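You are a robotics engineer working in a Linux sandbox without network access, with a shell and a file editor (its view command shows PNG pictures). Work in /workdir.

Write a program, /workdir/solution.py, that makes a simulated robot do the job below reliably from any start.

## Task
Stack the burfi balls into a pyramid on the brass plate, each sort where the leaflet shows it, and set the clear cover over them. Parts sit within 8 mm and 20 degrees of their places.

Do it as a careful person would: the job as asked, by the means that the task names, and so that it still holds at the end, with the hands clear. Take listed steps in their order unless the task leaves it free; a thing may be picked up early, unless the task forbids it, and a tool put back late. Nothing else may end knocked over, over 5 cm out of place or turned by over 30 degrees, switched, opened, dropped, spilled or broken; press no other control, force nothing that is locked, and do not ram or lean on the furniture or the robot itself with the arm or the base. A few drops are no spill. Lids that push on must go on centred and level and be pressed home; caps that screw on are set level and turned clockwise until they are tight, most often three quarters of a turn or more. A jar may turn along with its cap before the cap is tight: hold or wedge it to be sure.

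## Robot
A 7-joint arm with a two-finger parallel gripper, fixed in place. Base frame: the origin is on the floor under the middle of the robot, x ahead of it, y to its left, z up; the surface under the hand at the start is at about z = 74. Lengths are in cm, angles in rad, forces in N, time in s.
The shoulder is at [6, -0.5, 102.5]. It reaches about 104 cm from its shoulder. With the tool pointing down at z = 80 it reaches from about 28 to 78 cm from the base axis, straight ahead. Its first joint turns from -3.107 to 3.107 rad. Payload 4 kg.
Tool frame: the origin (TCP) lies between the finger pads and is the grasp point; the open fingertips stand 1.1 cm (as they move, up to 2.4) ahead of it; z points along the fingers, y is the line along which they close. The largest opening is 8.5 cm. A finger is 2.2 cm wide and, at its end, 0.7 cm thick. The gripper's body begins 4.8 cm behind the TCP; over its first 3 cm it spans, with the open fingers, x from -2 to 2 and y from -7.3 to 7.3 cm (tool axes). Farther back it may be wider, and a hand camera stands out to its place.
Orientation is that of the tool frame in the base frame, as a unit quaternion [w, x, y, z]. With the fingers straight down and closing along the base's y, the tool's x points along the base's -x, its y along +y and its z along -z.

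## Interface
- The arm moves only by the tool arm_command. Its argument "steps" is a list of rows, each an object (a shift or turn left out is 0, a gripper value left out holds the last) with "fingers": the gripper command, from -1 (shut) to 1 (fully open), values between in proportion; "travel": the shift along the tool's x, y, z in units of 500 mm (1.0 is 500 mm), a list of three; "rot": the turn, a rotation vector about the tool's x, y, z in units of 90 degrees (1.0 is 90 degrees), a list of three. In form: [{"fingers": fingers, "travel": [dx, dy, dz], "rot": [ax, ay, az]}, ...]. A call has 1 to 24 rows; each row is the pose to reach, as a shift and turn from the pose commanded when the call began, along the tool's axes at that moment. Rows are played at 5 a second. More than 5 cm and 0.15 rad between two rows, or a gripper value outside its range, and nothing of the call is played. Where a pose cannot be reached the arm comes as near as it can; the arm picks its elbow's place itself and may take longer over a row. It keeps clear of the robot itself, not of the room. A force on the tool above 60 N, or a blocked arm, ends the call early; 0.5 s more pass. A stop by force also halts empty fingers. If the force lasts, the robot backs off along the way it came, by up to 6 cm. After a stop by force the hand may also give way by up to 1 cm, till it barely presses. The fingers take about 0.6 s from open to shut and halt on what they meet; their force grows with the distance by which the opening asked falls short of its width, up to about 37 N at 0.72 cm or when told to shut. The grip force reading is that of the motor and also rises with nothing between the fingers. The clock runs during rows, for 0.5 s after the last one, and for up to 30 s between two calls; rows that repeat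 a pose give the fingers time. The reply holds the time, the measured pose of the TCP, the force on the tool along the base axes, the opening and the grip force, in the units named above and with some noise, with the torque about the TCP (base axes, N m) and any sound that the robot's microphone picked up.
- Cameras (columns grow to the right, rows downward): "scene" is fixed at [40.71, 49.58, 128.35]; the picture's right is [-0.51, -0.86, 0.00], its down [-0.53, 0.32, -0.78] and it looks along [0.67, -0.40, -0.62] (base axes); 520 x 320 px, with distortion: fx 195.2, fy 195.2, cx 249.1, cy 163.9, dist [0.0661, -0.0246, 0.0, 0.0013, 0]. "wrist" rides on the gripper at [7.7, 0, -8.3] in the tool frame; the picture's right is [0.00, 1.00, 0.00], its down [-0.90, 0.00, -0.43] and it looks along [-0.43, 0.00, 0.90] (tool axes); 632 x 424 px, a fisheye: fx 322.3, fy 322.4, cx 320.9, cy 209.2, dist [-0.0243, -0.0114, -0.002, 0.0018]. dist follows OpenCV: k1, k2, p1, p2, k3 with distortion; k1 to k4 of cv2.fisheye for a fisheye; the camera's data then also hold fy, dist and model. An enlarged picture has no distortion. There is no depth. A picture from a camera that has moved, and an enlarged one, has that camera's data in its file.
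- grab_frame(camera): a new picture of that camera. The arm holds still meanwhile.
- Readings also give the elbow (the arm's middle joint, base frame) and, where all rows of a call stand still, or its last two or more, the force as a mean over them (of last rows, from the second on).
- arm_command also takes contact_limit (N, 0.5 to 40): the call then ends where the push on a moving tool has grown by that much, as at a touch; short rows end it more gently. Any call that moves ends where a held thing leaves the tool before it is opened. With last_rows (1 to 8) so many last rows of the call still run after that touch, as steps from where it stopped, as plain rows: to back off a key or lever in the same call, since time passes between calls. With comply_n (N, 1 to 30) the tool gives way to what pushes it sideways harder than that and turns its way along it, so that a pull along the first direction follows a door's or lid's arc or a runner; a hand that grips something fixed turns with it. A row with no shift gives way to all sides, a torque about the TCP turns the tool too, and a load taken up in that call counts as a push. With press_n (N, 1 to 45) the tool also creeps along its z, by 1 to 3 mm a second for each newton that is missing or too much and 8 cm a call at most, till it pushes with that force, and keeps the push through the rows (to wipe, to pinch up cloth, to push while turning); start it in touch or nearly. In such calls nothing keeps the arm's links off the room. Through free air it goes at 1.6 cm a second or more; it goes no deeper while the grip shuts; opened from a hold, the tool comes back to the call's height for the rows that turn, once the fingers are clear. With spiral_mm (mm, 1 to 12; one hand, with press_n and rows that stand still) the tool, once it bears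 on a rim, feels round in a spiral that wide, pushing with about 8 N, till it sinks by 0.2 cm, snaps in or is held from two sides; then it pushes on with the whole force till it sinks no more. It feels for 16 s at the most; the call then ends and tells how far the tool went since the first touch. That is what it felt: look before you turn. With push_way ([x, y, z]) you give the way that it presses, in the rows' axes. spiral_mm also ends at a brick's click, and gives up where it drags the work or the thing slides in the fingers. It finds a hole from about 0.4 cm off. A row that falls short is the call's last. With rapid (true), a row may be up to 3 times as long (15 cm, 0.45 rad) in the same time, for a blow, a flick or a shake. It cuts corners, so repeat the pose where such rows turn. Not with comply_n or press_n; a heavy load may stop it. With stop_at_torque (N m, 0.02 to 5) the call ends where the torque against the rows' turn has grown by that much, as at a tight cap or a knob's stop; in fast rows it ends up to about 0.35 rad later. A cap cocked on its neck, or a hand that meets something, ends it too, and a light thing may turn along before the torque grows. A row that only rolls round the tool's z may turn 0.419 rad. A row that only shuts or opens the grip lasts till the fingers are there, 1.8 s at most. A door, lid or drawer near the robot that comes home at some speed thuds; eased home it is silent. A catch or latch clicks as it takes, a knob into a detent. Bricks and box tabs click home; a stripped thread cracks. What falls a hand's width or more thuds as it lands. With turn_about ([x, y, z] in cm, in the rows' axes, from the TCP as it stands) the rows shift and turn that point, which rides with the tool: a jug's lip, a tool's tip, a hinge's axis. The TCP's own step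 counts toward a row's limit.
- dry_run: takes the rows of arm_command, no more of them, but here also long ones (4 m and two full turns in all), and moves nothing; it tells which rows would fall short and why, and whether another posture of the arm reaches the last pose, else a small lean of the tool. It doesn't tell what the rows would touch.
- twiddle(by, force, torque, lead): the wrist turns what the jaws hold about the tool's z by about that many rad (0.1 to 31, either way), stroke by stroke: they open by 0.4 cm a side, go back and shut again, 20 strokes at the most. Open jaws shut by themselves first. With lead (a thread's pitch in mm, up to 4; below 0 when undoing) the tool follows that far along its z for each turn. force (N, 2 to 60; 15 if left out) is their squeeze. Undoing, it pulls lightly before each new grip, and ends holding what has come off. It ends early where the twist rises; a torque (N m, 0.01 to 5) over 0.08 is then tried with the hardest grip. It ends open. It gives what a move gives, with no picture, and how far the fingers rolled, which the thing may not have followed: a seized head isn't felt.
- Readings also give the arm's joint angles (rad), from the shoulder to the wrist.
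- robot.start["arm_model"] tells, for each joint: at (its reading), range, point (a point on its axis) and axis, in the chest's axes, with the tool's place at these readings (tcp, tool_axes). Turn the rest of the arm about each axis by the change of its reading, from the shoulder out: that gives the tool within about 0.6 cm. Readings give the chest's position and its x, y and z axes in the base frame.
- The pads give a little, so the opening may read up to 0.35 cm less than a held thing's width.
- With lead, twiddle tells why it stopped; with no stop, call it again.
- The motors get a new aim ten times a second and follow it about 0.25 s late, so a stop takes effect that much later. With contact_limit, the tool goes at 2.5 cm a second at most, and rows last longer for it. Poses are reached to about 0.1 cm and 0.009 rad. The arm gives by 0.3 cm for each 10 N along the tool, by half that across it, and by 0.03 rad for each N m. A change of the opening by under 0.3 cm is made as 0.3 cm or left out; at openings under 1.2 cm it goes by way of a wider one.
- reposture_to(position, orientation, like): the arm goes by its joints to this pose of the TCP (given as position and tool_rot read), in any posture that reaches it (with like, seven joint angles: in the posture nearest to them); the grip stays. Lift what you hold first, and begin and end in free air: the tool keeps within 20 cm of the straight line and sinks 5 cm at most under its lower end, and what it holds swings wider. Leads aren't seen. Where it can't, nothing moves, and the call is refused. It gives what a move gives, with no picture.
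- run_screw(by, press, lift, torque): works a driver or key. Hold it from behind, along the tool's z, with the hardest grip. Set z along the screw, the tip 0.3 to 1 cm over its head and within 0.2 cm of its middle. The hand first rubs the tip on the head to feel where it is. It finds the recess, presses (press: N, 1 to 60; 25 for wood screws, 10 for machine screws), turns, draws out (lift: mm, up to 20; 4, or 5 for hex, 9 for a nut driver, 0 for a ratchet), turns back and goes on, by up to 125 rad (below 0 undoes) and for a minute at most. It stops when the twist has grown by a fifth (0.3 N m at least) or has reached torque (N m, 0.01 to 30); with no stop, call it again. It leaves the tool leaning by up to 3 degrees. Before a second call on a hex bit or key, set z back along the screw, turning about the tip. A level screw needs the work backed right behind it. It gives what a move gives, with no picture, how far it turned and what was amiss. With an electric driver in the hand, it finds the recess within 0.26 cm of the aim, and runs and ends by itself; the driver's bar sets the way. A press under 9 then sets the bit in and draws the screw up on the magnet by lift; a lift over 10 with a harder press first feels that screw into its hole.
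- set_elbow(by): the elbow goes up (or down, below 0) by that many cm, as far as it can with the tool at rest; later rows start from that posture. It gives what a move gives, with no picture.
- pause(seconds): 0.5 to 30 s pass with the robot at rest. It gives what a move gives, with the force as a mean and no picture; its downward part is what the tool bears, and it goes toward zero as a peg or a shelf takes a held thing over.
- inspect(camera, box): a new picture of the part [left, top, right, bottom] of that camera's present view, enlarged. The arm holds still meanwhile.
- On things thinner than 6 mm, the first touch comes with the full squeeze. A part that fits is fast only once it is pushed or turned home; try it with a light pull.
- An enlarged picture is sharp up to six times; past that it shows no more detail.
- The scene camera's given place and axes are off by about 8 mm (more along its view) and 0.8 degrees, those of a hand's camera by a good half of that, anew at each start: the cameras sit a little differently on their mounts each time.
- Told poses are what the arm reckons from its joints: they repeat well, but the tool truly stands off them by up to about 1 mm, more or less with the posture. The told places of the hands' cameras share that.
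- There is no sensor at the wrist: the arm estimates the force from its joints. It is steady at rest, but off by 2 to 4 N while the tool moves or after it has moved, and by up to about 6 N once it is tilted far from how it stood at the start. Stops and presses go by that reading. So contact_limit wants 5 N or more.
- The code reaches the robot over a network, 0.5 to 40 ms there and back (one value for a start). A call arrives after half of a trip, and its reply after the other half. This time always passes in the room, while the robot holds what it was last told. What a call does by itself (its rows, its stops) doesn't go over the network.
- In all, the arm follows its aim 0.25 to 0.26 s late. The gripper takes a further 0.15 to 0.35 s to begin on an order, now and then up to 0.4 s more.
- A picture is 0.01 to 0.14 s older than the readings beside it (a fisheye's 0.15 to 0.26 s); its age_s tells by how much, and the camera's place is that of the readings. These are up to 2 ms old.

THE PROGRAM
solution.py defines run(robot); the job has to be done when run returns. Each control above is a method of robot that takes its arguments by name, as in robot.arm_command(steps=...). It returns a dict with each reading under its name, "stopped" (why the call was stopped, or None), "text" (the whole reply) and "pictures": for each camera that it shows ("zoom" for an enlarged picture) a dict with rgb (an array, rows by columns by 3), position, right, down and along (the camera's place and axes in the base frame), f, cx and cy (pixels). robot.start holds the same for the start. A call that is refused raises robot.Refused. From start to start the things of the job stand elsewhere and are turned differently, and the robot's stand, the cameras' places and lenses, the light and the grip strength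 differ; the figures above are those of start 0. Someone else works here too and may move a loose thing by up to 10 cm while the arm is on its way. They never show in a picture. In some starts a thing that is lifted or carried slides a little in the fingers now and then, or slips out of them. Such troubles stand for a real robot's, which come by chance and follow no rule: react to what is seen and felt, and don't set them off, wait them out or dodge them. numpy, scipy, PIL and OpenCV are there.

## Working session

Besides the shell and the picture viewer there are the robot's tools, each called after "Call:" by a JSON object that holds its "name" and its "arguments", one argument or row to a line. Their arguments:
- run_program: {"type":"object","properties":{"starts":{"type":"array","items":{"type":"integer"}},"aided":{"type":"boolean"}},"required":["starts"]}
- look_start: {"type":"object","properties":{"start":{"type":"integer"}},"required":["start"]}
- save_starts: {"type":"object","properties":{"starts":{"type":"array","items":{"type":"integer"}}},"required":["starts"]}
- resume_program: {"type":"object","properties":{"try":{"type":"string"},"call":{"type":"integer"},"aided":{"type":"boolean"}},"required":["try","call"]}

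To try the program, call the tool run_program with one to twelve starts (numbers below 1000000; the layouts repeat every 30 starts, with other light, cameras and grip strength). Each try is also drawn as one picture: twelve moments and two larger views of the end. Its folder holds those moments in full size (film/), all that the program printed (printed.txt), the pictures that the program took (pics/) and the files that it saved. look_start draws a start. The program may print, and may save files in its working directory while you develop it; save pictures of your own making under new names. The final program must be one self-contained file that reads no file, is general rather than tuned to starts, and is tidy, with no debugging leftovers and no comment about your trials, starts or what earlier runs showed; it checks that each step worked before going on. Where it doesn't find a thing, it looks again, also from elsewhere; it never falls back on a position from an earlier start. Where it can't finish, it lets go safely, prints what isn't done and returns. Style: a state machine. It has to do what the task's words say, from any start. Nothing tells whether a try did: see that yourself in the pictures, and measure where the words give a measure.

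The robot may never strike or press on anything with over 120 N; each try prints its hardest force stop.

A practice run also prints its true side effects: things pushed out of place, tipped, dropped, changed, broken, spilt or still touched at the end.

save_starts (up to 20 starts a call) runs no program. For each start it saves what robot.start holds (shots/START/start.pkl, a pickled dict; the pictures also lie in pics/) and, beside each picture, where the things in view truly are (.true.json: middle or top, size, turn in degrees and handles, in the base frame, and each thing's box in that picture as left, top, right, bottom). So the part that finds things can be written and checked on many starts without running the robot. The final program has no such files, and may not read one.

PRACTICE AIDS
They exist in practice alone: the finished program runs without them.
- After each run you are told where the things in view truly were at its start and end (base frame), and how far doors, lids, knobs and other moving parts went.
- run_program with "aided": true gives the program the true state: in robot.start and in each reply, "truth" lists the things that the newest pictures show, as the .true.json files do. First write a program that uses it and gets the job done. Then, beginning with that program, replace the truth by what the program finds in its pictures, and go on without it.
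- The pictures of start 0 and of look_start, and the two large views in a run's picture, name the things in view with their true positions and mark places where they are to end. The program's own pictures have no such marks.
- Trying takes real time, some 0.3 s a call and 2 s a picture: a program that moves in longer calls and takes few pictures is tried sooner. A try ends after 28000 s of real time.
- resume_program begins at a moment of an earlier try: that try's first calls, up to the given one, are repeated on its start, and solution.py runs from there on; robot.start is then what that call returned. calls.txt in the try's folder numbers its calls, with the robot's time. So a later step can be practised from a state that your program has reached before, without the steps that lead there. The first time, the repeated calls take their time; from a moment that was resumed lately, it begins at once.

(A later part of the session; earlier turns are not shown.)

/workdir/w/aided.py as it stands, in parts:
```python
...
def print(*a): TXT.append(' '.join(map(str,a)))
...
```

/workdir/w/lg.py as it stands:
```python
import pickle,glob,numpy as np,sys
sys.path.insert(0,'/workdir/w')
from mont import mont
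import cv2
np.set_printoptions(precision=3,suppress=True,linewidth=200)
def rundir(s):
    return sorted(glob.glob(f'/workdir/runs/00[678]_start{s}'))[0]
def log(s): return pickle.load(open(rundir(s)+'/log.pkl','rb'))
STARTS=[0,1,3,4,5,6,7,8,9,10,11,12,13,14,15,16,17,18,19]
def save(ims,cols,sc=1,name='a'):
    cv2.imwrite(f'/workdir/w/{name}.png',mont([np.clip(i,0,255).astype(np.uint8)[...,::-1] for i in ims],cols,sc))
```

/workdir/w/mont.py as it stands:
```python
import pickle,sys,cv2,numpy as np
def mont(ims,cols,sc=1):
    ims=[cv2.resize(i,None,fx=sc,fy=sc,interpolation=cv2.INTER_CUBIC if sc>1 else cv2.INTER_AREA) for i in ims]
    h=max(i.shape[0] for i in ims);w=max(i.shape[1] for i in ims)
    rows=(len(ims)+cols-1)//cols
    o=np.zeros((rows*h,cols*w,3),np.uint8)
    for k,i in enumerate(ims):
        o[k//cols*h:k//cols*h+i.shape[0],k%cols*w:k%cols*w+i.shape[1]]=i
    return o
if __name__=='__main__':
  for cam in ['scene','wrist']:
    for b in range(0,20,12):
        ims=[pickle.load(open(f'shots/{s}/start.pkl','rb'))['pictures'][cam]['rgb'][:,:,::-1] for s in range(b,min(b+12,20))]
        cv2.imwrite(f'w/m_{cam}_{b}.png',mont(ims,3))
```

View /workdir/w/a.png

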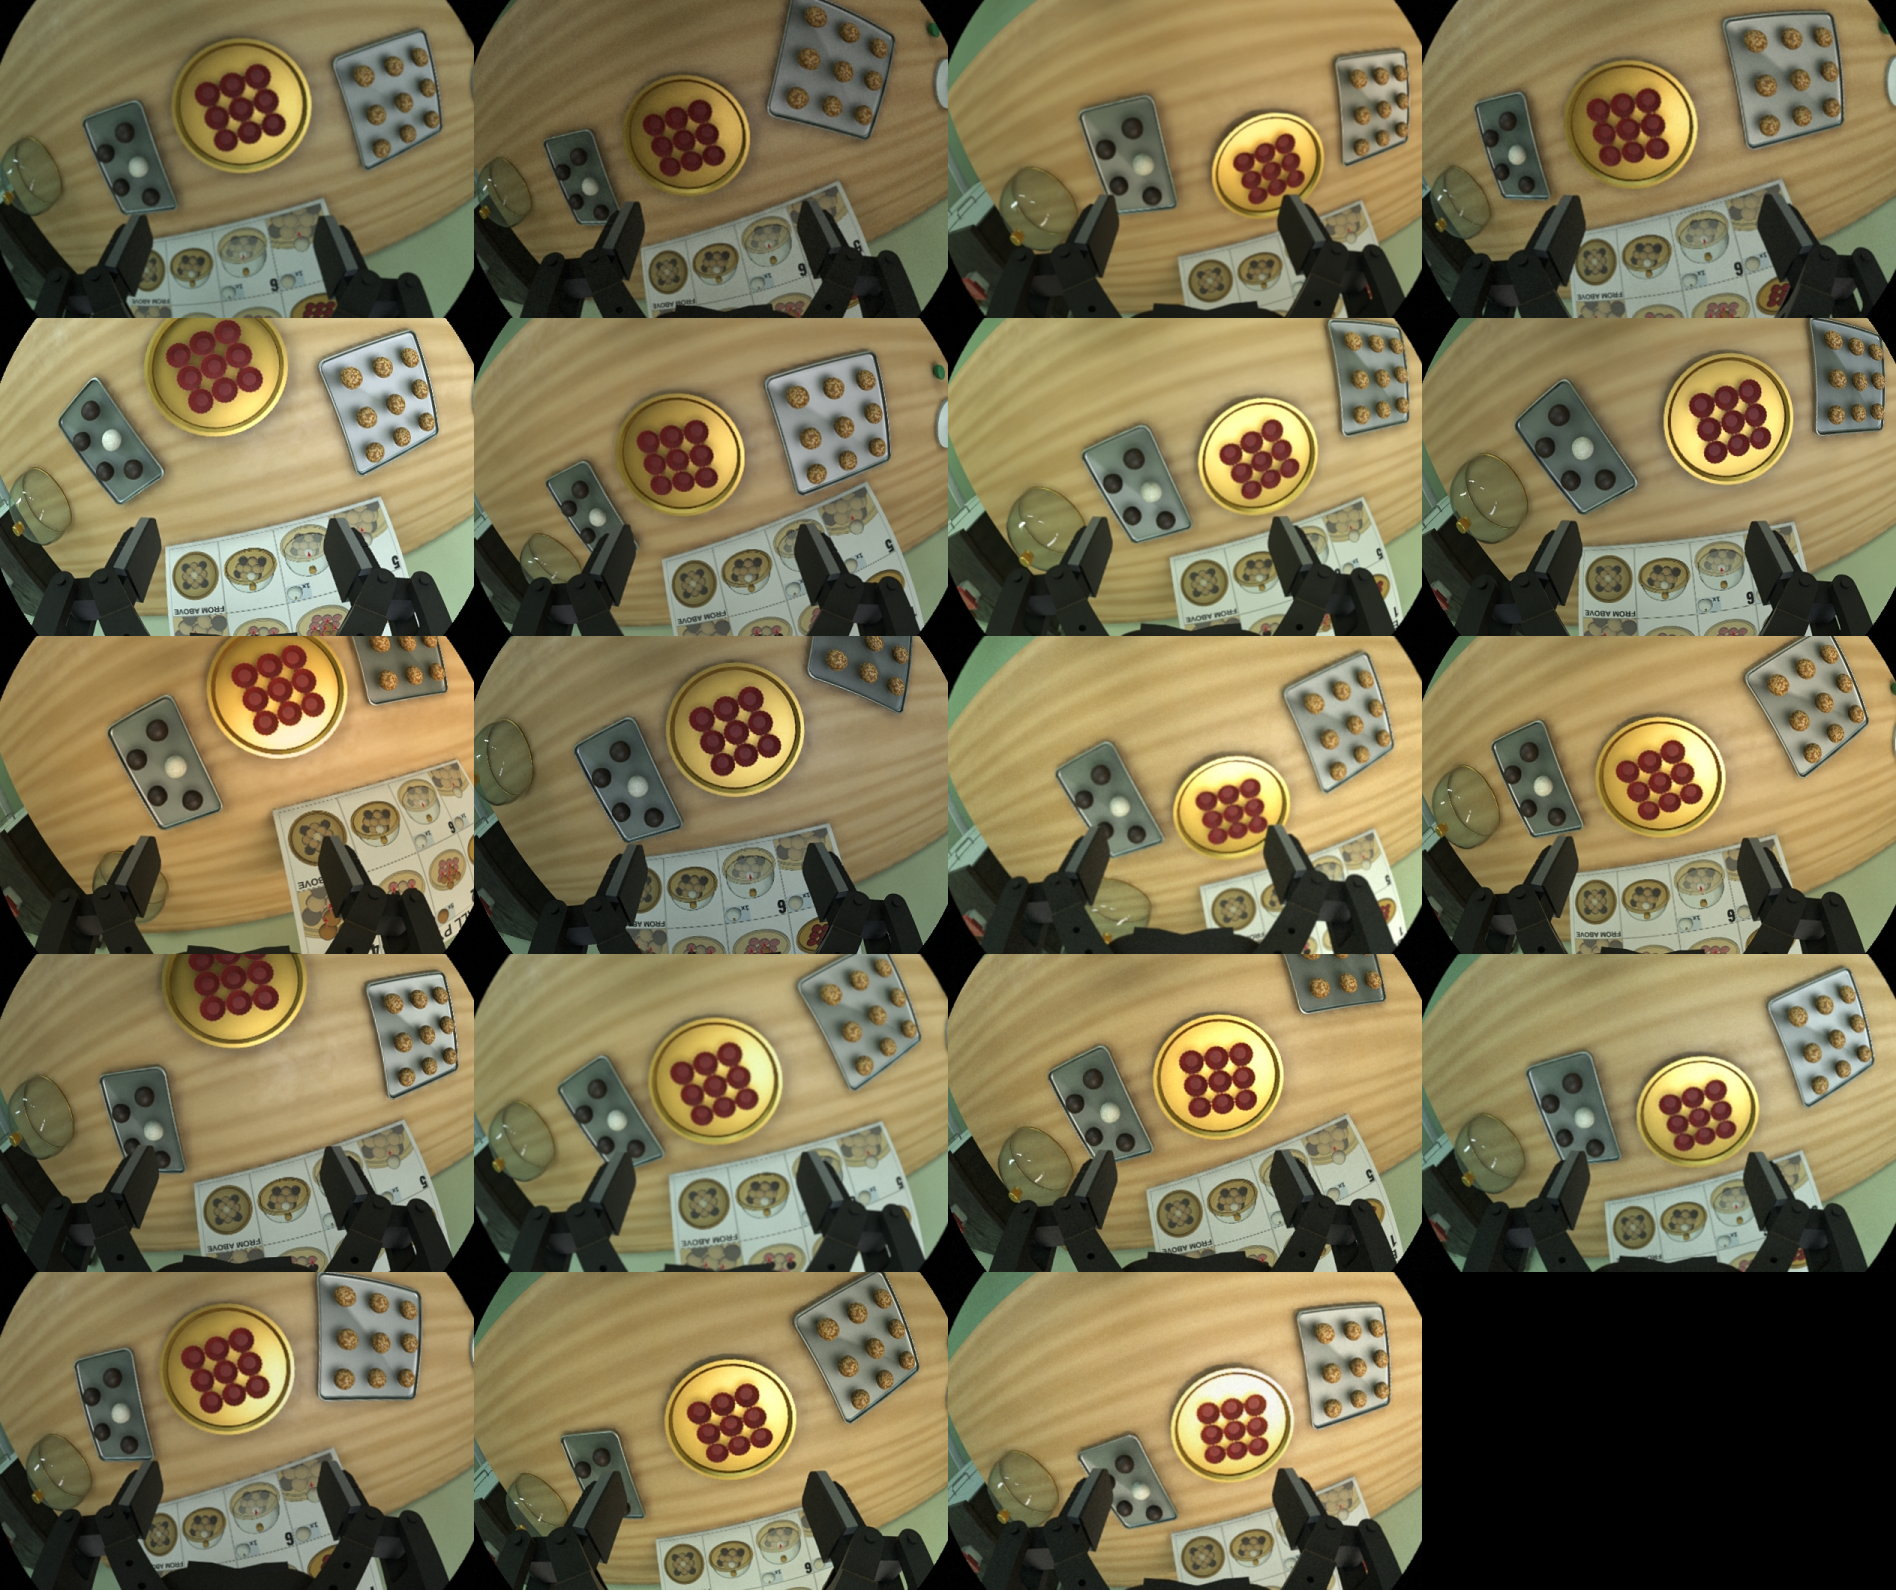

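```bash
cd /workdir/w; cat > t.py <<'E'
from lg import *
L=log(9)
ims=[l['pic']['rgb'] for l in L if l['tag'][:2] in('co','cv')]
print([(l['tag'],l['state']['position']) for l in L if l['tag'][:2] in('co','cv')])
save(ims,3)
E
python t.py
```

```text
[('coverfar', [62.13, -28.04, 97.91]), ('coverhover', [75.82, -27.33, 93.53]), ('coverat', [77.37, -27.97, 86.71]), ('cvgrip', [77.32, -27.99, 86.64]), ('cvlift', [77.41, -27.95, 89.74]), ('cvback', [48.77, -27.83, 96.11]), ('cvover', [51.86, 12.46, 96.14]), ('cvnear', [51.77, 12.48, 89.16]), ('cvdown', [51.82, 12.53, 87.06]), ('cvdone', [50.12, 12.13, 93.83]), ('cvdone', [52.0, 12.54, 100.03])]
```

View /workdir/w/a.png

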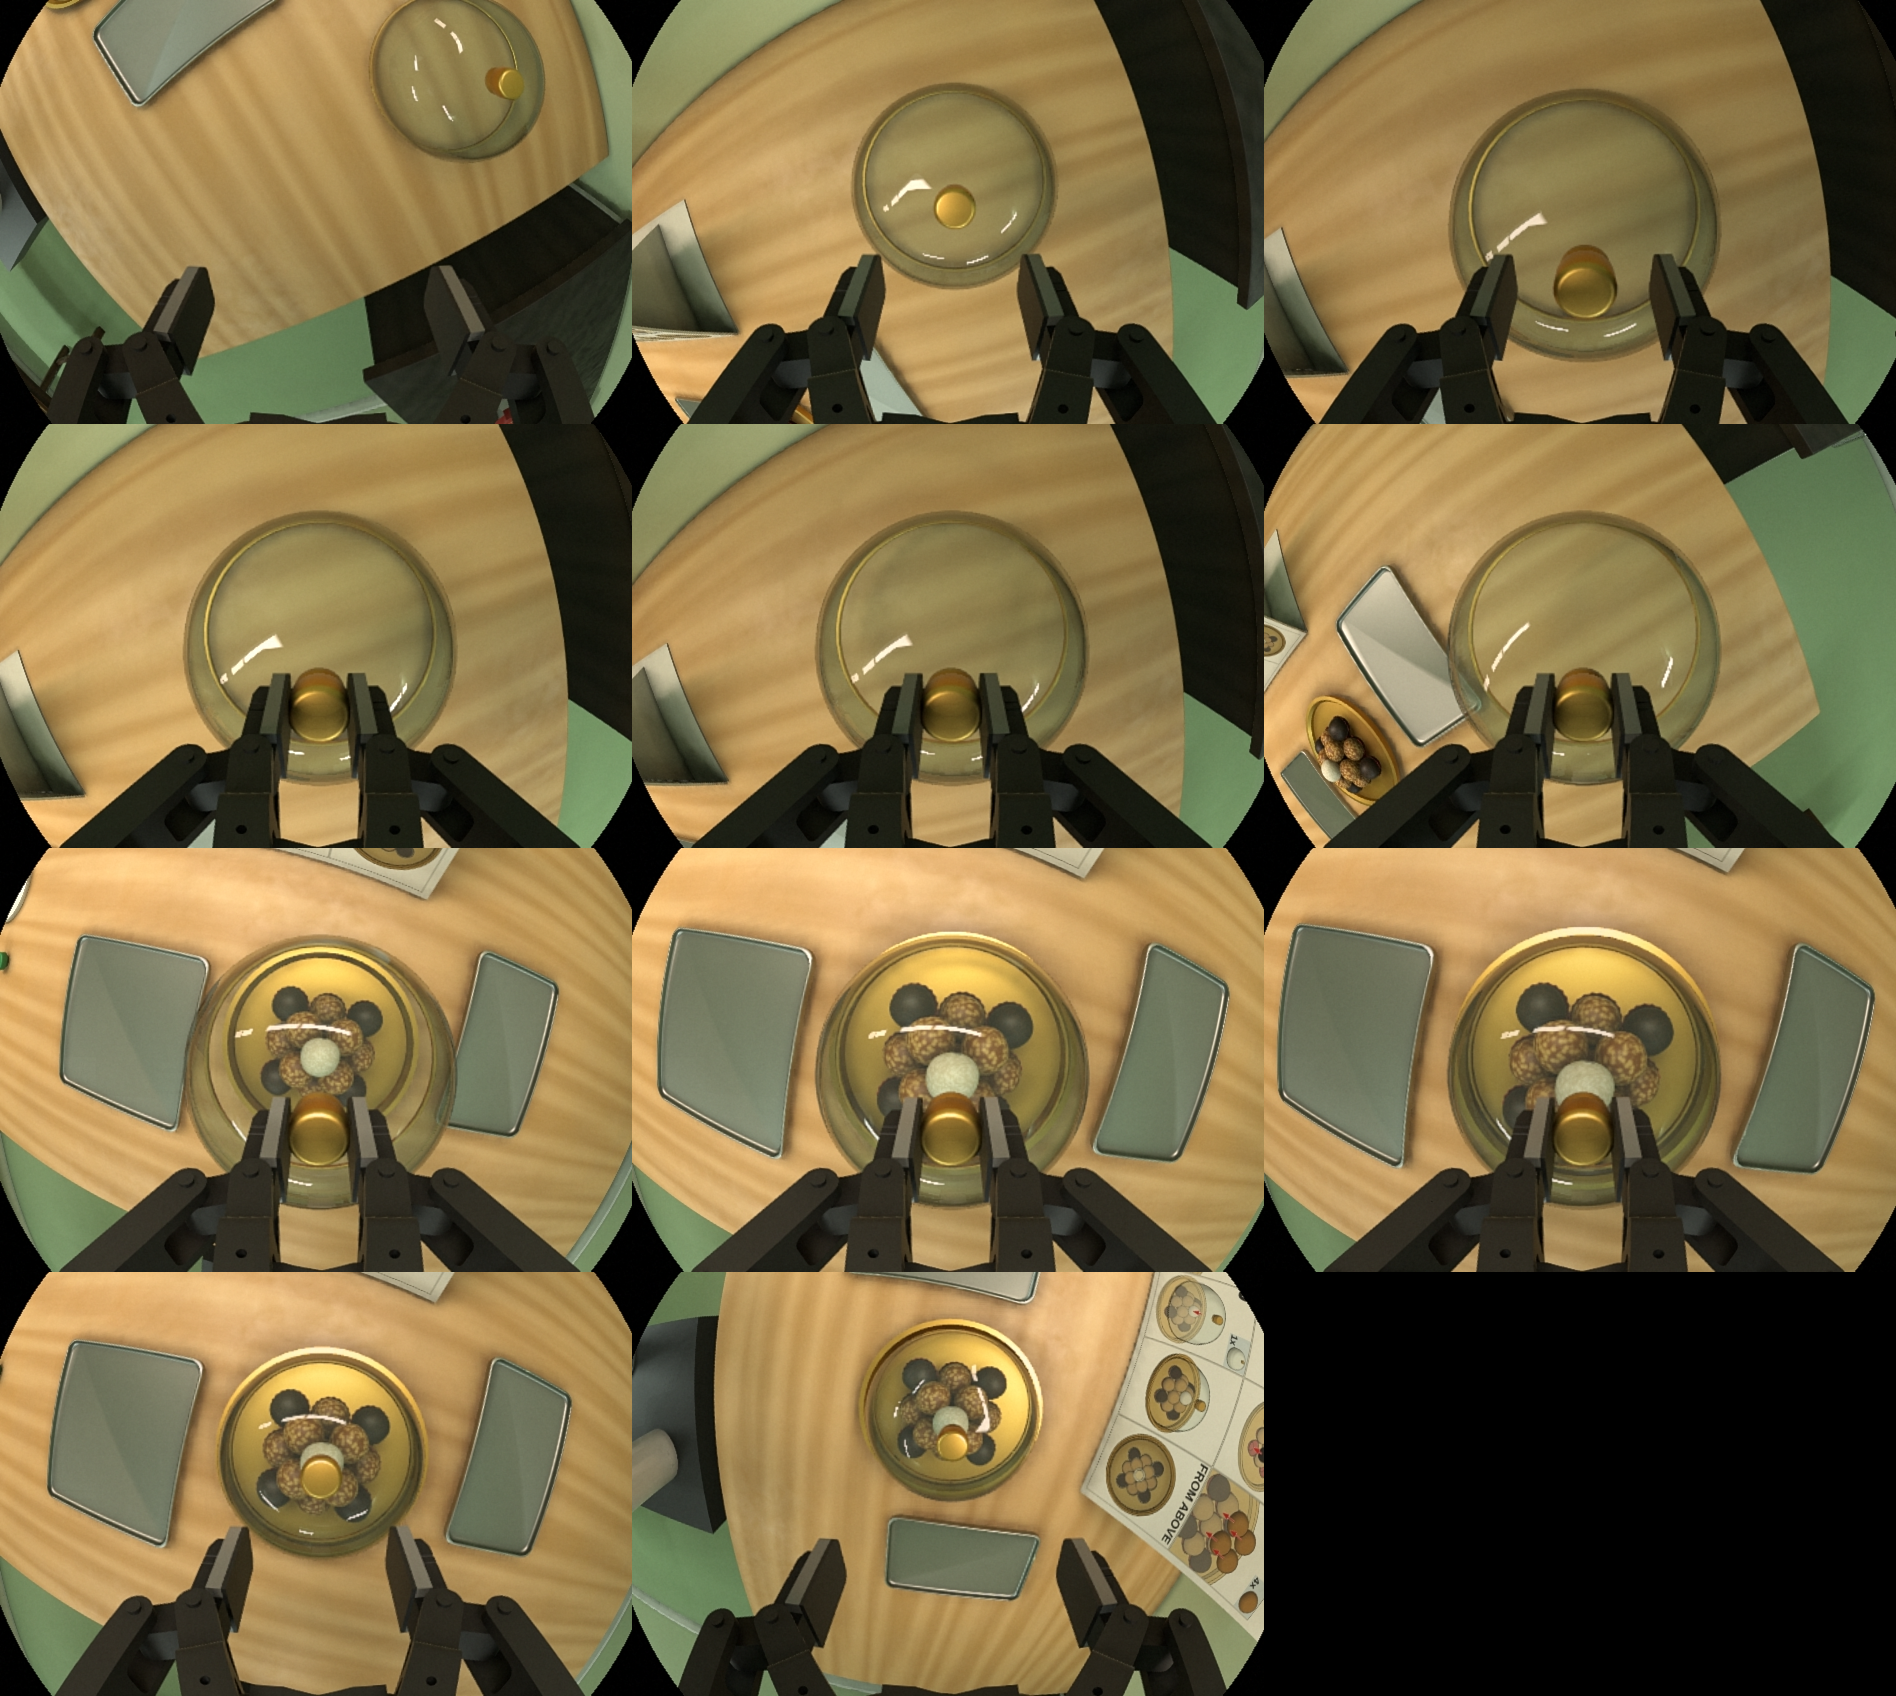

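```bash
cd /workdir/w; cat > core.py <<'E'
from collections import namedtuple
import cv2
import numpy as np
from scipy.ndimage import gaussian_filter1d, maximum_filter, uniform_filter1d
from scipy.optimize import least_squares
from scipy.spatial.transform import Rotation

UP = np.array([0.0, 0.0, 1.0])
TABLE = 74.0
def norm(v): return np.linalg.norm(v, axis=-1)
def unit(v): return v / norm(v)[..., None]
def at_height(p, z):
    p = np.asarray(p, float)
    return np.concatenate([p[..., :2], np.full(p.shape[:-1] + (1,), z)], -1)
def tip(gap): return np.sqrt(5.75**2 - (gap / 2 - 0.55) ** 2) - 3.3
def matrix(quat):
    return Rotation.from_quat(np.roll(quat, -1)).as_matrix()

class Ring(namedtuple("Ring", "centre u v")):
    """The ellipse centre + u cos + v sin, or a batch of them."""
    def points(self, count, offsets):
        a = np.linspace(0, 2 * np.pi, count, endpoint=False)[:, None]
        centre, u, v = (np.asarray(x)[..., None, :] for x in self)
        spokes = u * np.cos(a) + v * np.sin(a)
        return ((centre + spokes)[..., None, :] + unit(spokes)[..., None, :] * np.asarray(offsets)[:, None])
    def miss(self, eye, rays):
        a, b, _ = np.linalg.solve(np.stack(np.broadcast_arrays(self.u, self.v, rays), -1), eye - self.centre).T
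        return (np.hypot(a, b) - 1) * norm(self.u)

def circle(centre, radius):
    return Ring(centre, np.array([radius, 0, 0]), np.array([0, radius, 0]))

def outline(eye, centre, radius, squash=1.0):
    scale = np.array([1, 1, squash])
    sight = (centre - eye) / scale
    share = (radius / norm(sight))[..., None] ** 2
    u = unit(np.cross(sight, [1.0, 0, 0])) * radius * np.sqrt(1 - share)
    return Ring(centre - sight * share * scale, u * scale, np.cross(unit(sight), u) * scale)

class View:
    def __init__(self, picture, reading, mount):
        self.picture = picture
        rgb = cv2.GaussianBlur(picture["rgb"].astype(np.float32), (0, 0), 0.8)
        r, g, b = np.log(rgb + 12).transpose(2, 0, 1)
        self.colour = np.dstack([(r + g + b) / 3, 2 * (r - g), 1.5 * (g - b), np.ones_like(r)])
        self.place(mount)
        self.tcp, self.tool, self.gap = np.array(reading["position"]), matrix(reading["tool_rot"]), reading["grip_width"]
        rays = self.rays(np.dstack(np.mgrid[: r.shape[0], : r.shape[1]][::-1])) @ self.tool
        eye = (self.eye - self.tcp) @ self.tool
        hidden = rays @ (self.axes[:, 2] @ self.tool) < np.cos(1.0)
        for x in (1.3, 0, -1.3):
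            y, z = (eye + rays * ((x - eye[0]) / np.minimum(rays[..., :1], -1e-3))).transpose(2, 0, 1)[1:]
            out, back = abs(y) - self.gap / 2, tip(self.gap) - z
            hidden |= (back > -0.25) & (out > -0.25) & (out < 1.1 + np.maximum(0.3 * back, 2 * back - 4.5)) | (z < -4.3)
        self.colour[..., 3] = ~hidden

    def place(self, mount):
        p = self.picture
        told = Rotation.from_matrix(np.array([p["right"], p["down"], p["along"]]).T)
        self.eye = p["position"] + told.apply(mount[:3])
        self.axes = (told * Rotation.from_rotvec(mount[3:])).as_matrix()

    def bend(self, angle):
        return np.polyval([*self.picture["dist"][::-1], 1], angle**2)

    def project(self, points):
        p = self.picture
        x, y, z = np.moveaxis(((points - self.eye) @ self.axes).astype(np.float32), -1, 0)
        off = np.hypot(x, y) + 1e-6
        angle = np.minimum(np.arctan2(off, z), 1.3)
        gain = angle * self.bend(angle) / off
        return np.stack([p["cx"] + p["f"] * gain * x, p["cy"] + p["fy"] * gain * y], -1)

    def rays(self, pixels):
        p = self.picture
        xy = (pixels - [p["cx"], p["cy"]]) / [p["f"], p["fy"]]
        angle = off = norm(xy)[..., None] + 1e-9
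        for _ in range(5):
            angle = off / self.bend(angle)
        return np.concatenate([xy / off * np.sin(angle), np.cos(angle)], -1) @ self.axes.T

    def sample(self, points):
        pixels = self.project(points).astype(np.float32).reshape(-1, 2)
        grid = np.resize(pixels, (len(pixels) // 1024 + 1, 1024, 2))
        got = cv2.remap(self.colour, grid, None, cv2.INTER_LINEAR).reshape(-1, 4)[: len(pixels)]
        got = got.reshape(points.shape[:-1] + (4,))
        return got[..., :3], got[..., 3] > 0.99
E
cat > t.py <<'E'
from lg import *
from core import *
ims=[]
for s in (0,9,12):
    L=log(s)
    for i in (1,8,10):
        l=L[i]; v=View(l['pic'],l['state'],np.zeros(6)); im=l['pic']['rgb'].copy(); im[v.colour[...,3]<.5,2]=160; ims.append(im)
save(ims,3)
print(tip(3.2),tip(8.5))
E
time python t.py
```

```text
2.353317610041028 1.101420225336363
real	0m1.185s
user	0m1.058s
sys	0m0.270s
```

View /workdir/w/a.png

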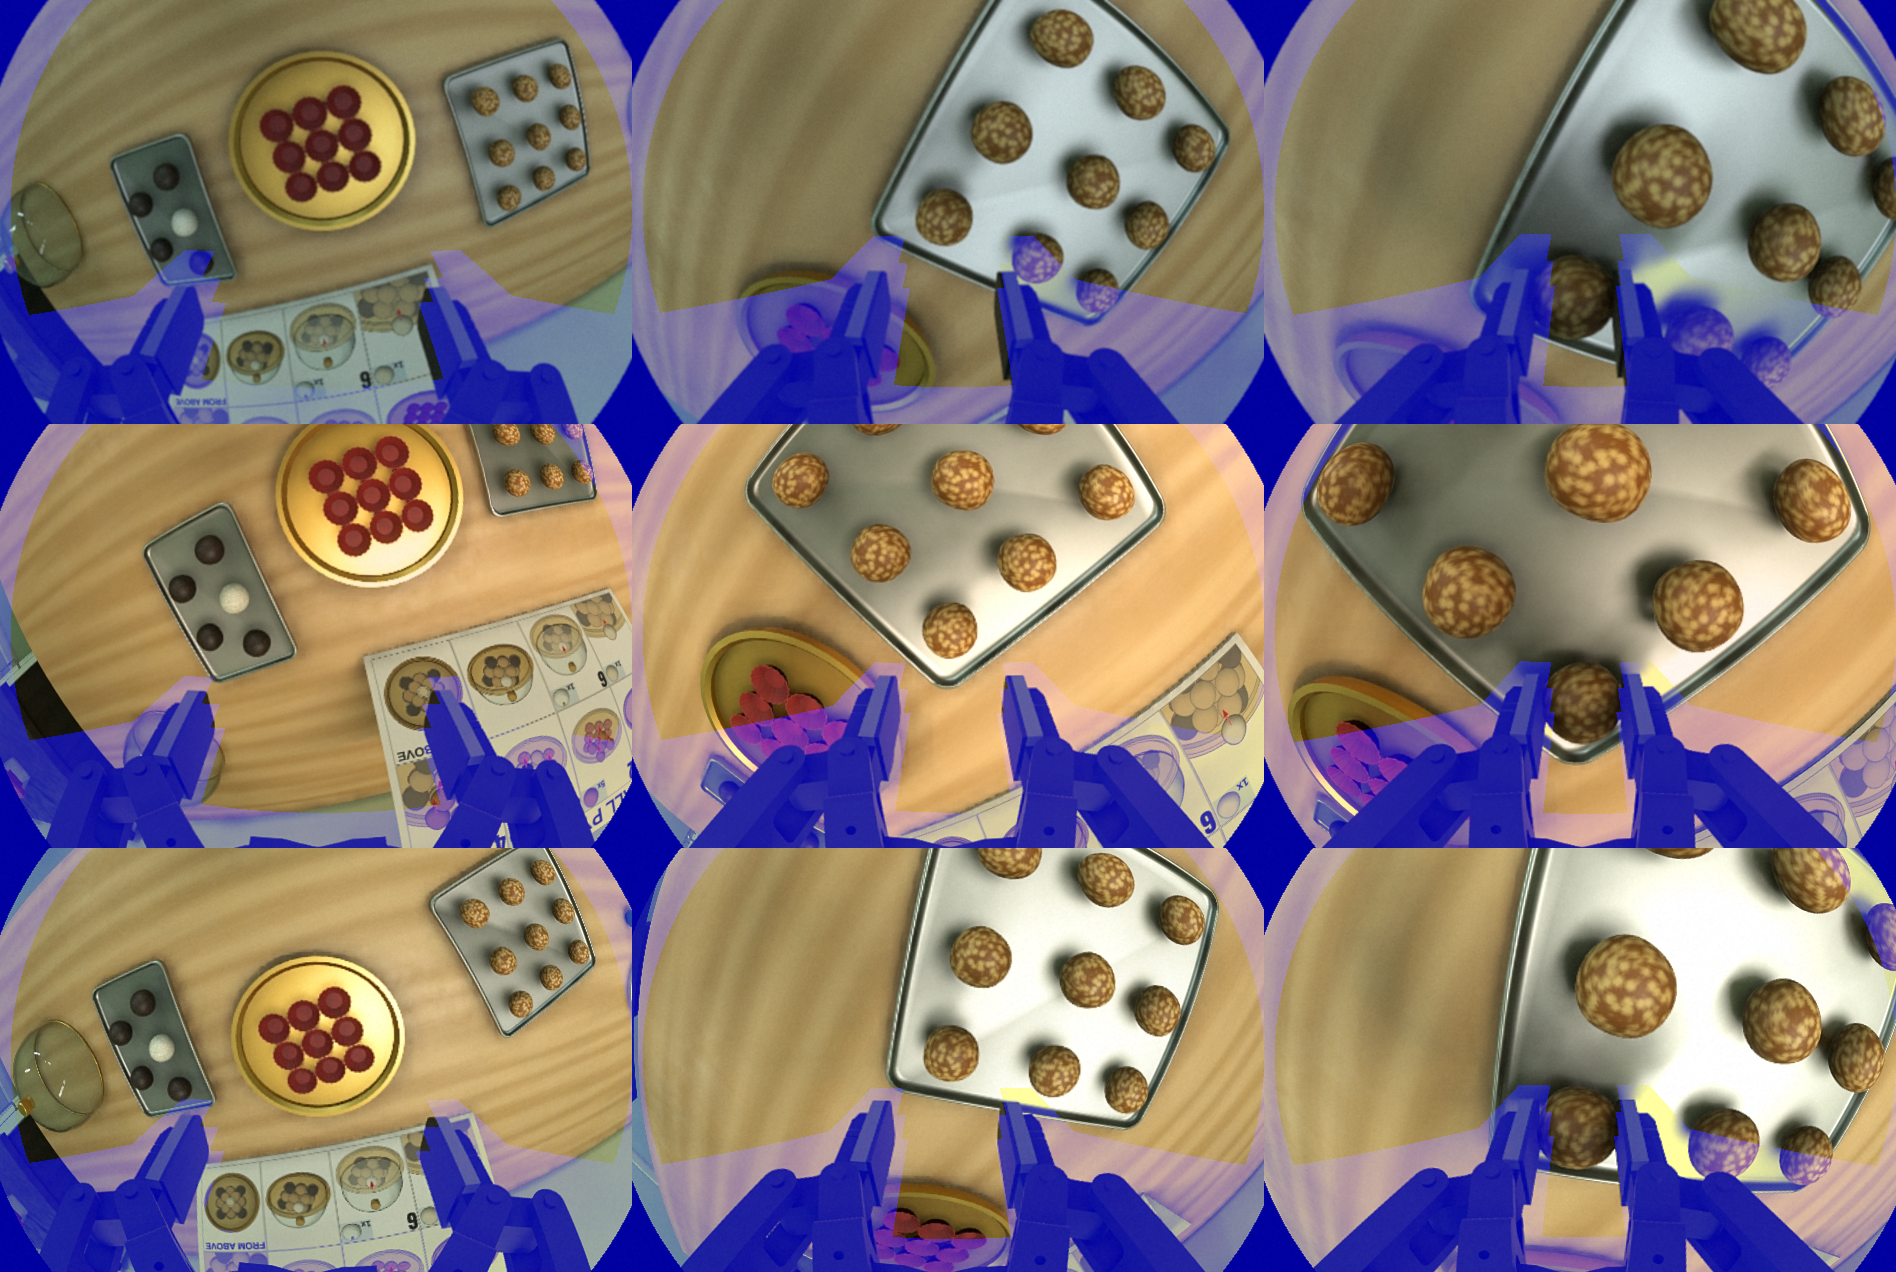

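```bash
cd /workdir/w; python - <<'E'
s=open('core.py').read()
s=s.replace("(out < 1.1 + np.maximum(0.3 * back, 2 * back - 4.5)) | (z < -4.3)","(out < np.interp(back, [0, 3, 3.5, 7], [1.1, 1.5, 2.8, 6])) | (z < -4.8)")
s+='''
    def support(self, ring, count=24, step=0.2):
        colour, clear = self.sample(ring.points(count, [-step, step]))
        clear = clear.all(-1)
        jump = (colour[..., 1, :] - colour[..., 0, :]) * clear[..., None]
        jump = norm(uniform_filter1d(jump, 3, axis=-2, mode="wrap"))
        return (jump / (jump + 0.2) * clear).sum(-1) / np.maximum(clear.sum(-1), 0.6 * count)

    def trace(self, ring, reach, count=72, blur=1.5):
        offsets = np.linspace(-reach, reach, 25)
        points = ring.points(count, offsets)
        colour, clear = self.sample(points)
        slope = norm(np.gradient(gaussian_filter1d(colour, blur, axis=0, mode="wrap"), axis=1))
        k = np.argmax(slope, axis=1)
        found = clear.all(1) & (k > 0) & (k < 24)
        rows, k = np.flatnonzero(found), k[found]
        a, b, c = (slope[rows, k + i] for i in (-1, 0, 1))
        shift = (a - c) / (2 * (a - 2 * b + c) - 1e-9)
        edge = points[rows, k] + shift[:, None] * (points[rows, 1] - points[rows, 0])
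        return self.project(edge), rows, clear.all(1).sum()

def turned(xy, yaw):
    c, s = np.cos(yaw), np.sin(yaw)
    return np.asarray(xy) @ np.array([[c, s], [-s, c]])
GRID=np.array([(i,j) for i in(-1,0,1) for j in(-1,0,1)],float)
def T(l,name): return [t for t in l['truth'] if t['name'].startswith(name)]
'''
open('core.py','w').write(s)
E
cat > t.py <<'E'
from lg import *
from core import *
import pickle
out={}
for s in STARTS:
    L=log(s); Ls=[l for l in L if l['tag']=='cal']
    t=T(Ls[0],'brass')[0]
    x=np.r_[np.zeros(6),t['centre'][:2],np.radians((t['yaw']+45)%90-45),3.59,1.77,75.5]; x0=x.copy()
    def cups(y): return [circle(np.r_[y[6:8]+turned(g*y[9],y[8]),y[11]],y[10]) for g in GRID]
    vs=[View(l['pic'],l['state'],x[:6]) for l in Ls]
    for reach in (1.2,.8,.5,.3,.3):
        obs=[]
        for v in vs:
            v.place(x[:6]); keep=v.colour.copy(); v.colour[...,0]=0; v.colour[...,1]-=v.colour[...,2]*1.33; v.colour[...,2]=0
            for k,c in enumerate(cups(x)):
                px,rows,_=v.trace(c,reach)
                a=rows*2*np.pi/72; p=c.centre[:2]+(1.77+.15+reach*.5)*np.c_[np.cos(a),np.sin(a)]
                ok=np.sort(norm(p[:,None]-np.array([q.centre[:2] for q in cups(x)])),1)[:,1]>1.77+.15+reach*.5+.01
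                if ok.sum():obs.append((v,k,px[ok]))
            v.colour=keep
        def res(y):
            C=cups(y)
            for v in vs:v.place(y[:6])
            return np.concatenate([C[k].miss(v.eye,v.rays(px)) for v,k,px in obs]+[(y[9:]-x0[9:])*(10 if reach>.4 else .3),y[:3]*.3,y[3:6]*15])
        r=least_squares(res,x,loss='soft_l1',f_scale=.05,x_scale=[1,1,1,.03,.03,.03,1,1,.1,1,1,1],max_nfev=15);x=r.x
    print(s,x[:3],np.degrees(x[3:6]),(x-x0)[6:8],np.degrees(x-x0)[8].round(1),x[9:],np.median(abs(r.fun)).round(3),flush=True)
    out[s]=x
pickle.dump(out,open('cal0.pkl','wb'))
E
time python t.py
```

```text
0 [ 0.438 -0.338  0.554] [0.746 0.182 0.103] [ 0.084 -0.141] -0.4 [ 3.463  1.65  75.802] 0.028
1 [-0.202  0.053 -0.044] [ 0.655 -0.498  0.049] [0.002 0.059] 0.6 [ 3.467  1.659 75.55 ] 0.026
3 [-0.394  0.581  0.307] [ 0.681 -0.437  0.037] [0.095 0.034] -0.4 [ 3.451  1.628 75.851] 0.028
4 [-0.408  0.47   1.558] [ 0.095  0.005 -0.005] [-0.067 -0.134] -0.1 [ 3.471  1.657 75.482] 0.026
5 [-0.07   0.148  0.775] [ 0.349 -0.005  0.026] [-0.096 -0.093] -0.0 [ 3.488  1.689 75.488] 0.021
6 [-0.06   0.083  0.037] [ 0.619  0.313 -0.006] [0.112 0.049] -0.2 [ 3.485  1.677 76.055] 0.023
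7 [-0.069  0.227  0.2  ] [ 0.427 -0.007  0.029] [0.056 0.008] -0.1 [ 3.474  1.65  75.577] 0.025
8 [-0.062  0.191  0.52 ] [0.55  0.157 0.457] [ 0.084 -0.057] -0.8 [ 3.492  1.68  75.784] 0.021
9 [ 0.107  0.291 -0.004] [0.138 0.003 0.933] [-0.109 -0.097] -0.8 [ 3.477  1.664 76.013] 0.031
10 [-0.488 -0.282 -0.014] [-0.188 -0.253  0.044] [-0.061 -0.191] -0.1 [ 3.494  1.68  75.816] 0.022
11 [0.184 0.631 0.056] [ 0.317 -0.038 -0.006] [-0.086 -0.127] 0.9 [ 3.457  1.624 75.608] 0.027
12 [0.288 0.267 0.139] [ 0.478 -0.046 -0.046] [0.023 0.063] -0.4 [ 3.49   1.67  75.847] 0.021
13 [0.08  0.767 0.112] [ 0.518 -0.013 -0.05 ] [-0.007  0.056] -0.2 [ 3.491  1.675 76.047] 0.024
14 [-0.015  0.212  0.848] [ 0.378 -0.006  0.128] [ 0.216 -0.016] 0.0 [ 3.469  1.636 75.365] 0.027
15 [-0.2    0.284 -0.031] [ 0.663 -0.259 -0.03 ] [-0.074 -0.005] -0.5 [ 3.48   1.656 75.427] 0.022
16 [-0.16   0.214 -0.03 ] [ 0.048 -0.429 -0.02 ] [0.047 0.011] -0.4 [ 3.464  1.639 75.578] 0.029
17 [0.109 0.566 0.146] [ 0.46  -0.287 -0.023] [0.06  0.036] 0.3 [ 3.477  1.65  75.372] 0.025
18 [-0.099 -0.05   2.412] [-0.294  0.515  0.166] [-0.063  0.051] 0.0 [ 3.489  1.673 74.749] 0.026
19 [-0.191  0.573  0.118] [ 0.706 -0.025  0.147] [-0.024  0.054] 0.1 [ 3.461  1.642 76.092] 0.026
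real	0m39.570s
user	1m8.468s
sys	0m1.068s
```

```bash
cd /workdir/w; cat > t.py <<'E'
from lg import *
from core import *
ims=[]
for s,i in ((9,4),(19,5),(12,6),(1,4)):
    L=log(s); l=L[i]; im=l['pic']['rgb']; ims.append(im[20:350,130:520])
save(ims,2,2.4)
E
time python t.py
```

```text
real	0m0.782s
user	0m0.733s
sys	0m0.236s
```

View /workdir/w/a.png

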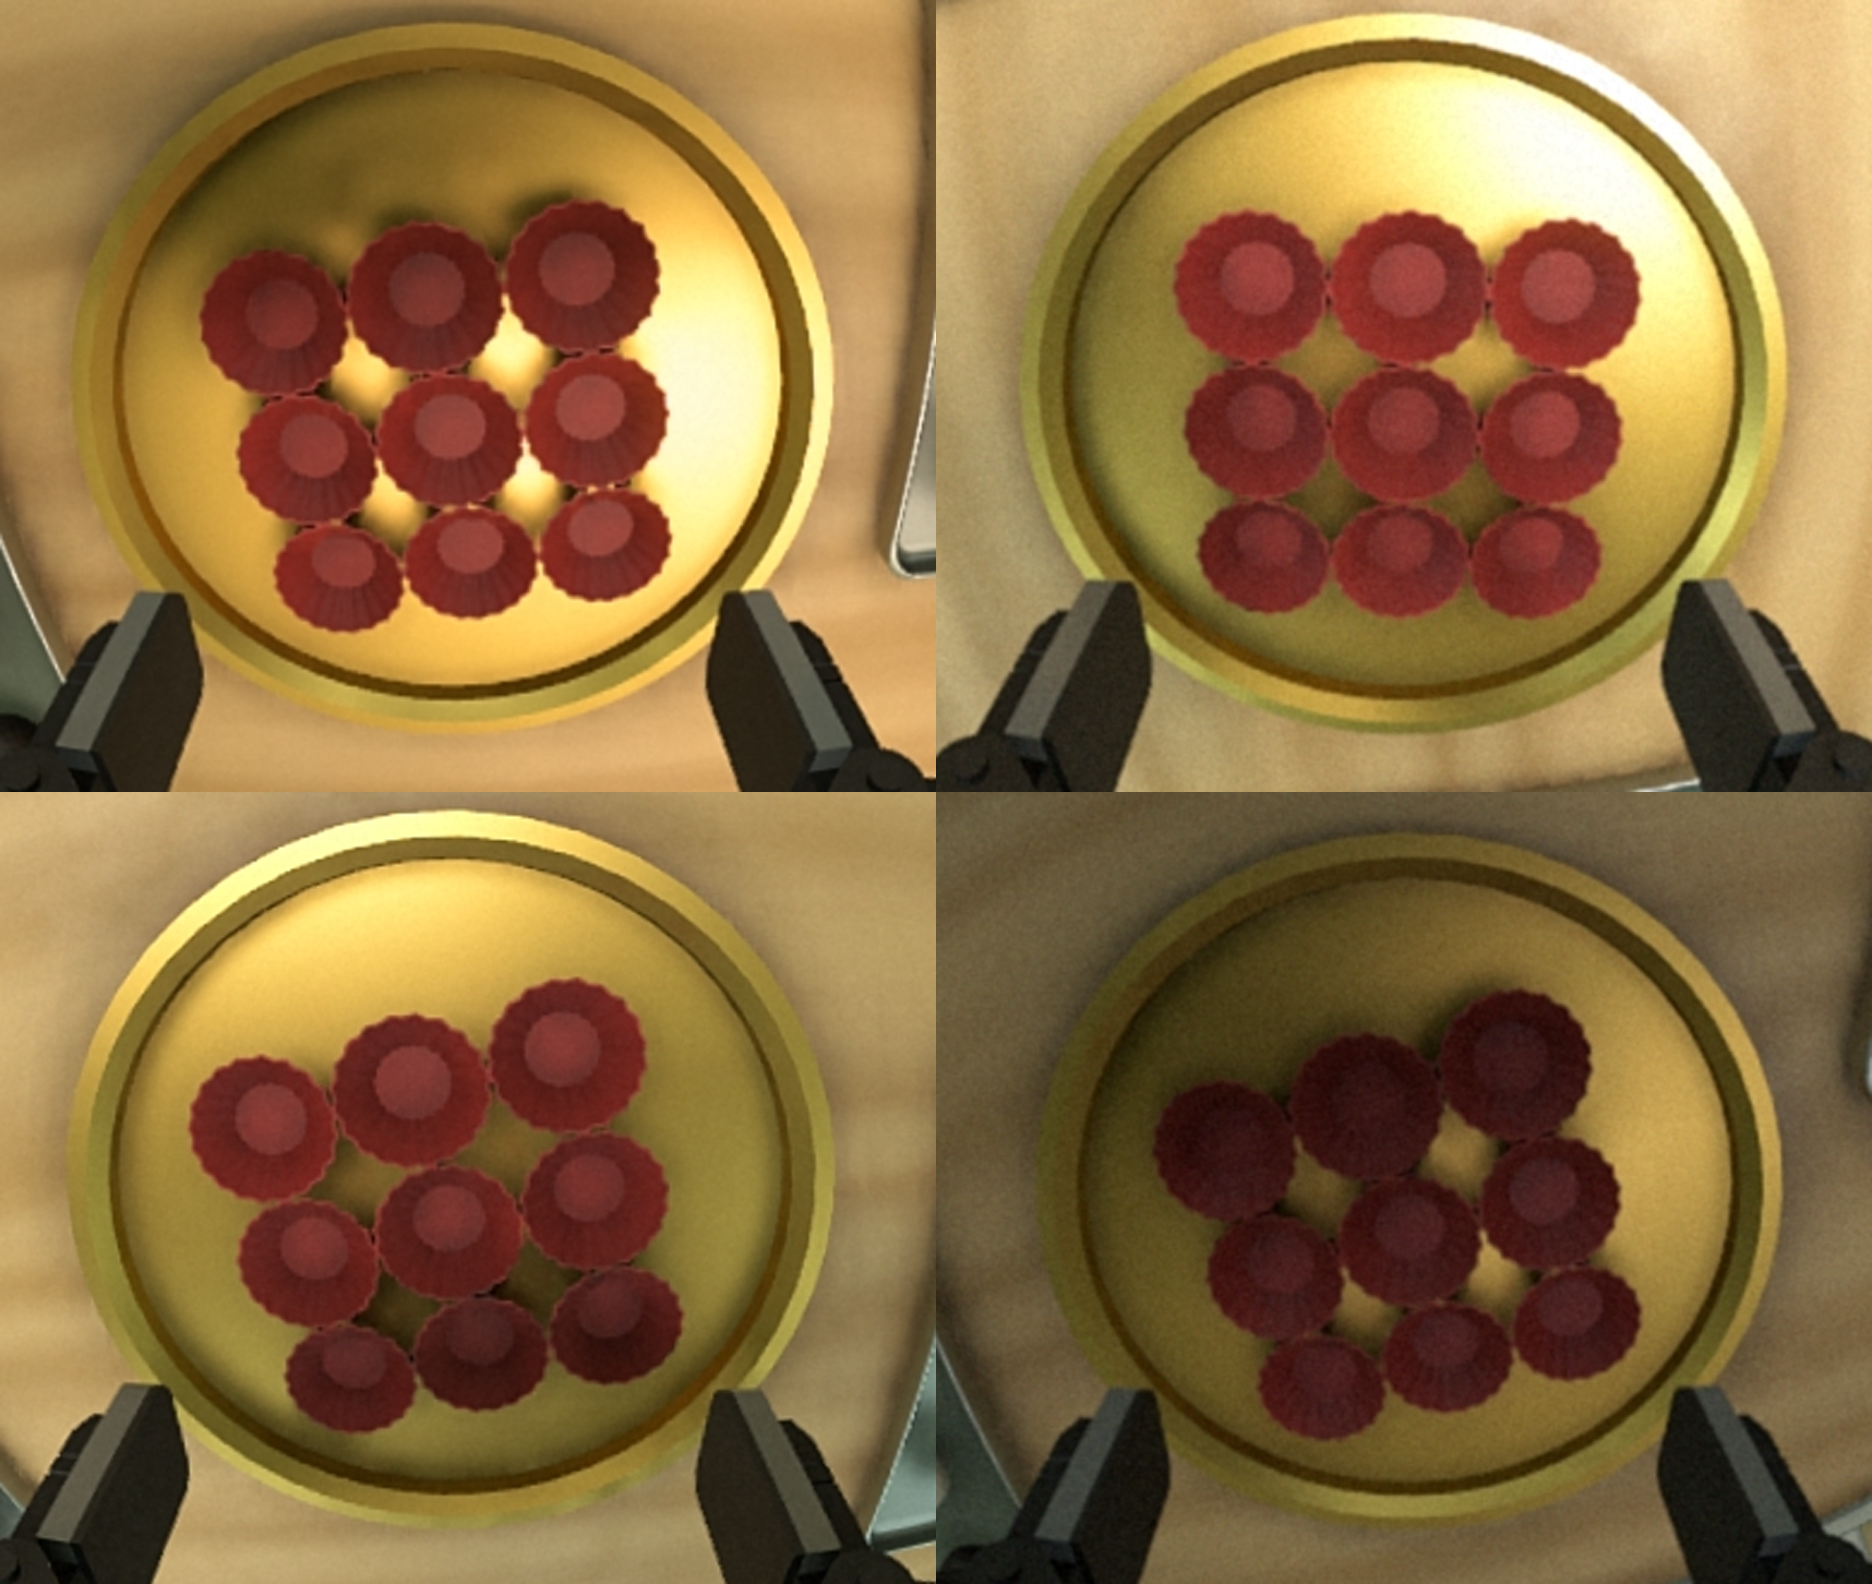

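```bash
cd /workdir/w; python - <<'E'
s=open('core.py').read()
s=s.replace('''        r, g, b = np.log(rgb + 12).transpose(2, 0, 1)
''','''        wood = np.median(rgb[::4, ::4].reshape(-1, 3), axis=0) if wood is None else wood
        self.wood = wood
        r, g, b = ((rgb / wood.mean()) ** GAMMA).transpose(2, 0, 1)
''').replace("def __init__(self, picture, reading, mount):","def __init__(self, picture, reading, mount, wood=None):").replace("TABLE = 74.0","TABLE = 74.0\nGAMMA=.7")
open('core.py','w').write(s)
E
cat > t.py <<'E'
import os; os.environ['OMP_NUM_THREADS']='1';os.environ['OPENBLAS_NUM_THREADS']='1'
from lg import *
from core import *
import pickle
out={}
C0=pickle.load(open('cal0.pkl','rb'))
prof=[]
for s in STARTS:
    L=log(s); Ls=[l for l in L if l['tag']=='cal']
    t=T(Ls[0],'brass')[0]
    x0=np.r_[np.zeros(6),t['centre'][:2],np.radians((t['yaw']+45)%90-45),3.59,1.77,75.5,9.8]; x=x0.copy(); x[:8]=C0[s][:8]
    dz=75.5-C0[s][11]; x[1]-=dz*.43*-1*-1*-1; x[2]-=dz*.9
    def cups(y): return [circle(np.r_[y[6:8]+turned(g*y[9],y[8]),y[11]],y[10]) for g in GRID]+[circle(np.r_[y[6:8],75.6],y[12])]
    for reach in (.5,.3,.25,.25):
        vs=[View(l['pic'],l['state'],x[:6]) for l in Ls]
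        obs=[]
        for v in vs:
            for k,c in enumerate(cups(x)):
                px,rows,_=v.trace(c,reach,count=72 if k<9 else 200)
                if k<9:
                    a=rows*2*np.pi/72; ok=abs(np.sin(2*(a-x[8])))>.8
                    px=px[ok]
                if len(px):obs.append((v,k,px))
        def res(y):
            C=cups(y)
            for v in vs:v.place(y[:6])
            return np.concatenate([C[k].miss(v.eye,v.rays(px)) for v,k,px in obs]+[(y[9:]-x0[9:])*(10 if reach>.4 else .3),y[:3]*.3,y[3:6]*15])
        r=least_squares(res,x,loss='cauchy',f_scale=.04,x_scale=[1,1,1,.03,.03,.03,1,1,.1,1,1,1,1],max_nfev=10);x=r.x
    print(s,x[:3],np.degrees(x[3:6]),(x-x0)[6:8],np.degrees(x-x0)[8].round(1),x[9:],np.median(abs(r.fun)).round(3),flush=True)
    out[s]=x
pickle.dump(out,open('cal1.pkl','wb'))
E
time python t.py
```

```text
0 [ 0.475 -0.723  0.349] [0.206 0.091 0.101] [ 0.088 -0.118] -0.5 [ 3.58   1.745 75.386  9.782] 0.021
1 [ 1.024 -0.137 -0.378] [ 0.212 -4.283  7.937] [-0.002  0.084] -8.2 [ 3.57   1.743 75.381  9.735] 0.018
3 [-0.403  0.189 -0.002] [ 0.081 -0.473  0.079] [0.11  0.061] -0.4 [ 3.587  1.741 75.396  9.784] 0.017
4 [-0.425  0.301  1.14 ] [-0.313  0.004 -0.022] [-0.063 -0.111] -0.1 [ 3.577  1.743 75.38   9.75 ] 0.019
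5 [-0.074 -0.012  0.471] [ 0.028 -0.018 -0.004] [-0.094 -0.077] 0.0 [ 3.57   1.758 75.388  9.731] 0.016
6 [-0.05  -0.357  0.221] [ 0.23   0.249 -0.017] [0.112 0.07 ] -0.2 [ 3.574  1.753 75.376  9.741] 0.02
7 [-0.067 -0.028 -0.263] [-0.105 -0.035 -0.024] [0.065 0.028] -0.1 [ 3.589  1.75  75.415  9.793] 0.02
8 [1.429 0.009 0.474] [ 0.157 -4.636 10.129] [ 0.082 -0.047] -11.6 [ 3.585  1.758 75.395  9.768] 0.014
9 [ 0.116 -0.165 -0.011] [-0.384 -0.02   0.706] [-0.094 -0.086] -0.6 [ 3.592  1.757 75.385  9.779] 0.018
10 [-0.519 -0.652 -0.065] [-0.639 -0.207 -0.035] [-0.056 -0.178] -0.1 [ 3.587  1.757 75.365  9.757] 0.015
11 [ 0.188  0.393 -0.427] [-0.195 -0.045 -0.022] [-0.078 -0.101] 0.9 [ 3.573  1.731 75.438  9.774] 0.023
12 [-1.202  0.02   0.065] [  0.102   4.714 -10.186] [0.039 0.087] 10.8 [ 3.591  1.758 75.402  9.791] 0.016
13 [0.126 0.354 0.214] [ 0.137 -0.152  0.01 ] [0.014 0.08 ] -0.3 [ 3.59   1.76  75.386  9.781] 0.017
14 [-0.013  0.065  0.227] [-0.125 -0.038  0.132] [0.231 0.006] -0.0 [ 3.579  1.737 75.422  9.781] 0.023
15 [-0.198  0.1   -0.551] [ 0.173 -0.288 -0.074] [-0.063  0.013] -0.4 [ 3.586  1.751 75.389  9.768] 0.016
16 [ 1.793  0.191 -0.426] [-0.364 -6.624 12.813] [0.051 0.027] -14.7 [ 3.58   1.741 75.435  9.777] 0.018
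17 [ 0.13   0.424 -0.423] [ 0.01  -0.345 -0.092] [0.075 0.062] 0.3 [ 3.582  1.743 75.392  9.758] 0.016
18 [-0.098  0.1    1.354] [-0.695  0.509  0.059] [-0.052  0.069] 0.1 [ 3.59   1.758 75.392  9.775] 0.016
19 [0.442 0.081 0.173] [ 0.122 -2.101  4.48 ] [-0.007  0.081] -4.7 [ 3.576  1.74  75.381  9.731] 0.019
real	0m50.600s
user	0m49.459s
sys	0m1.055s
```

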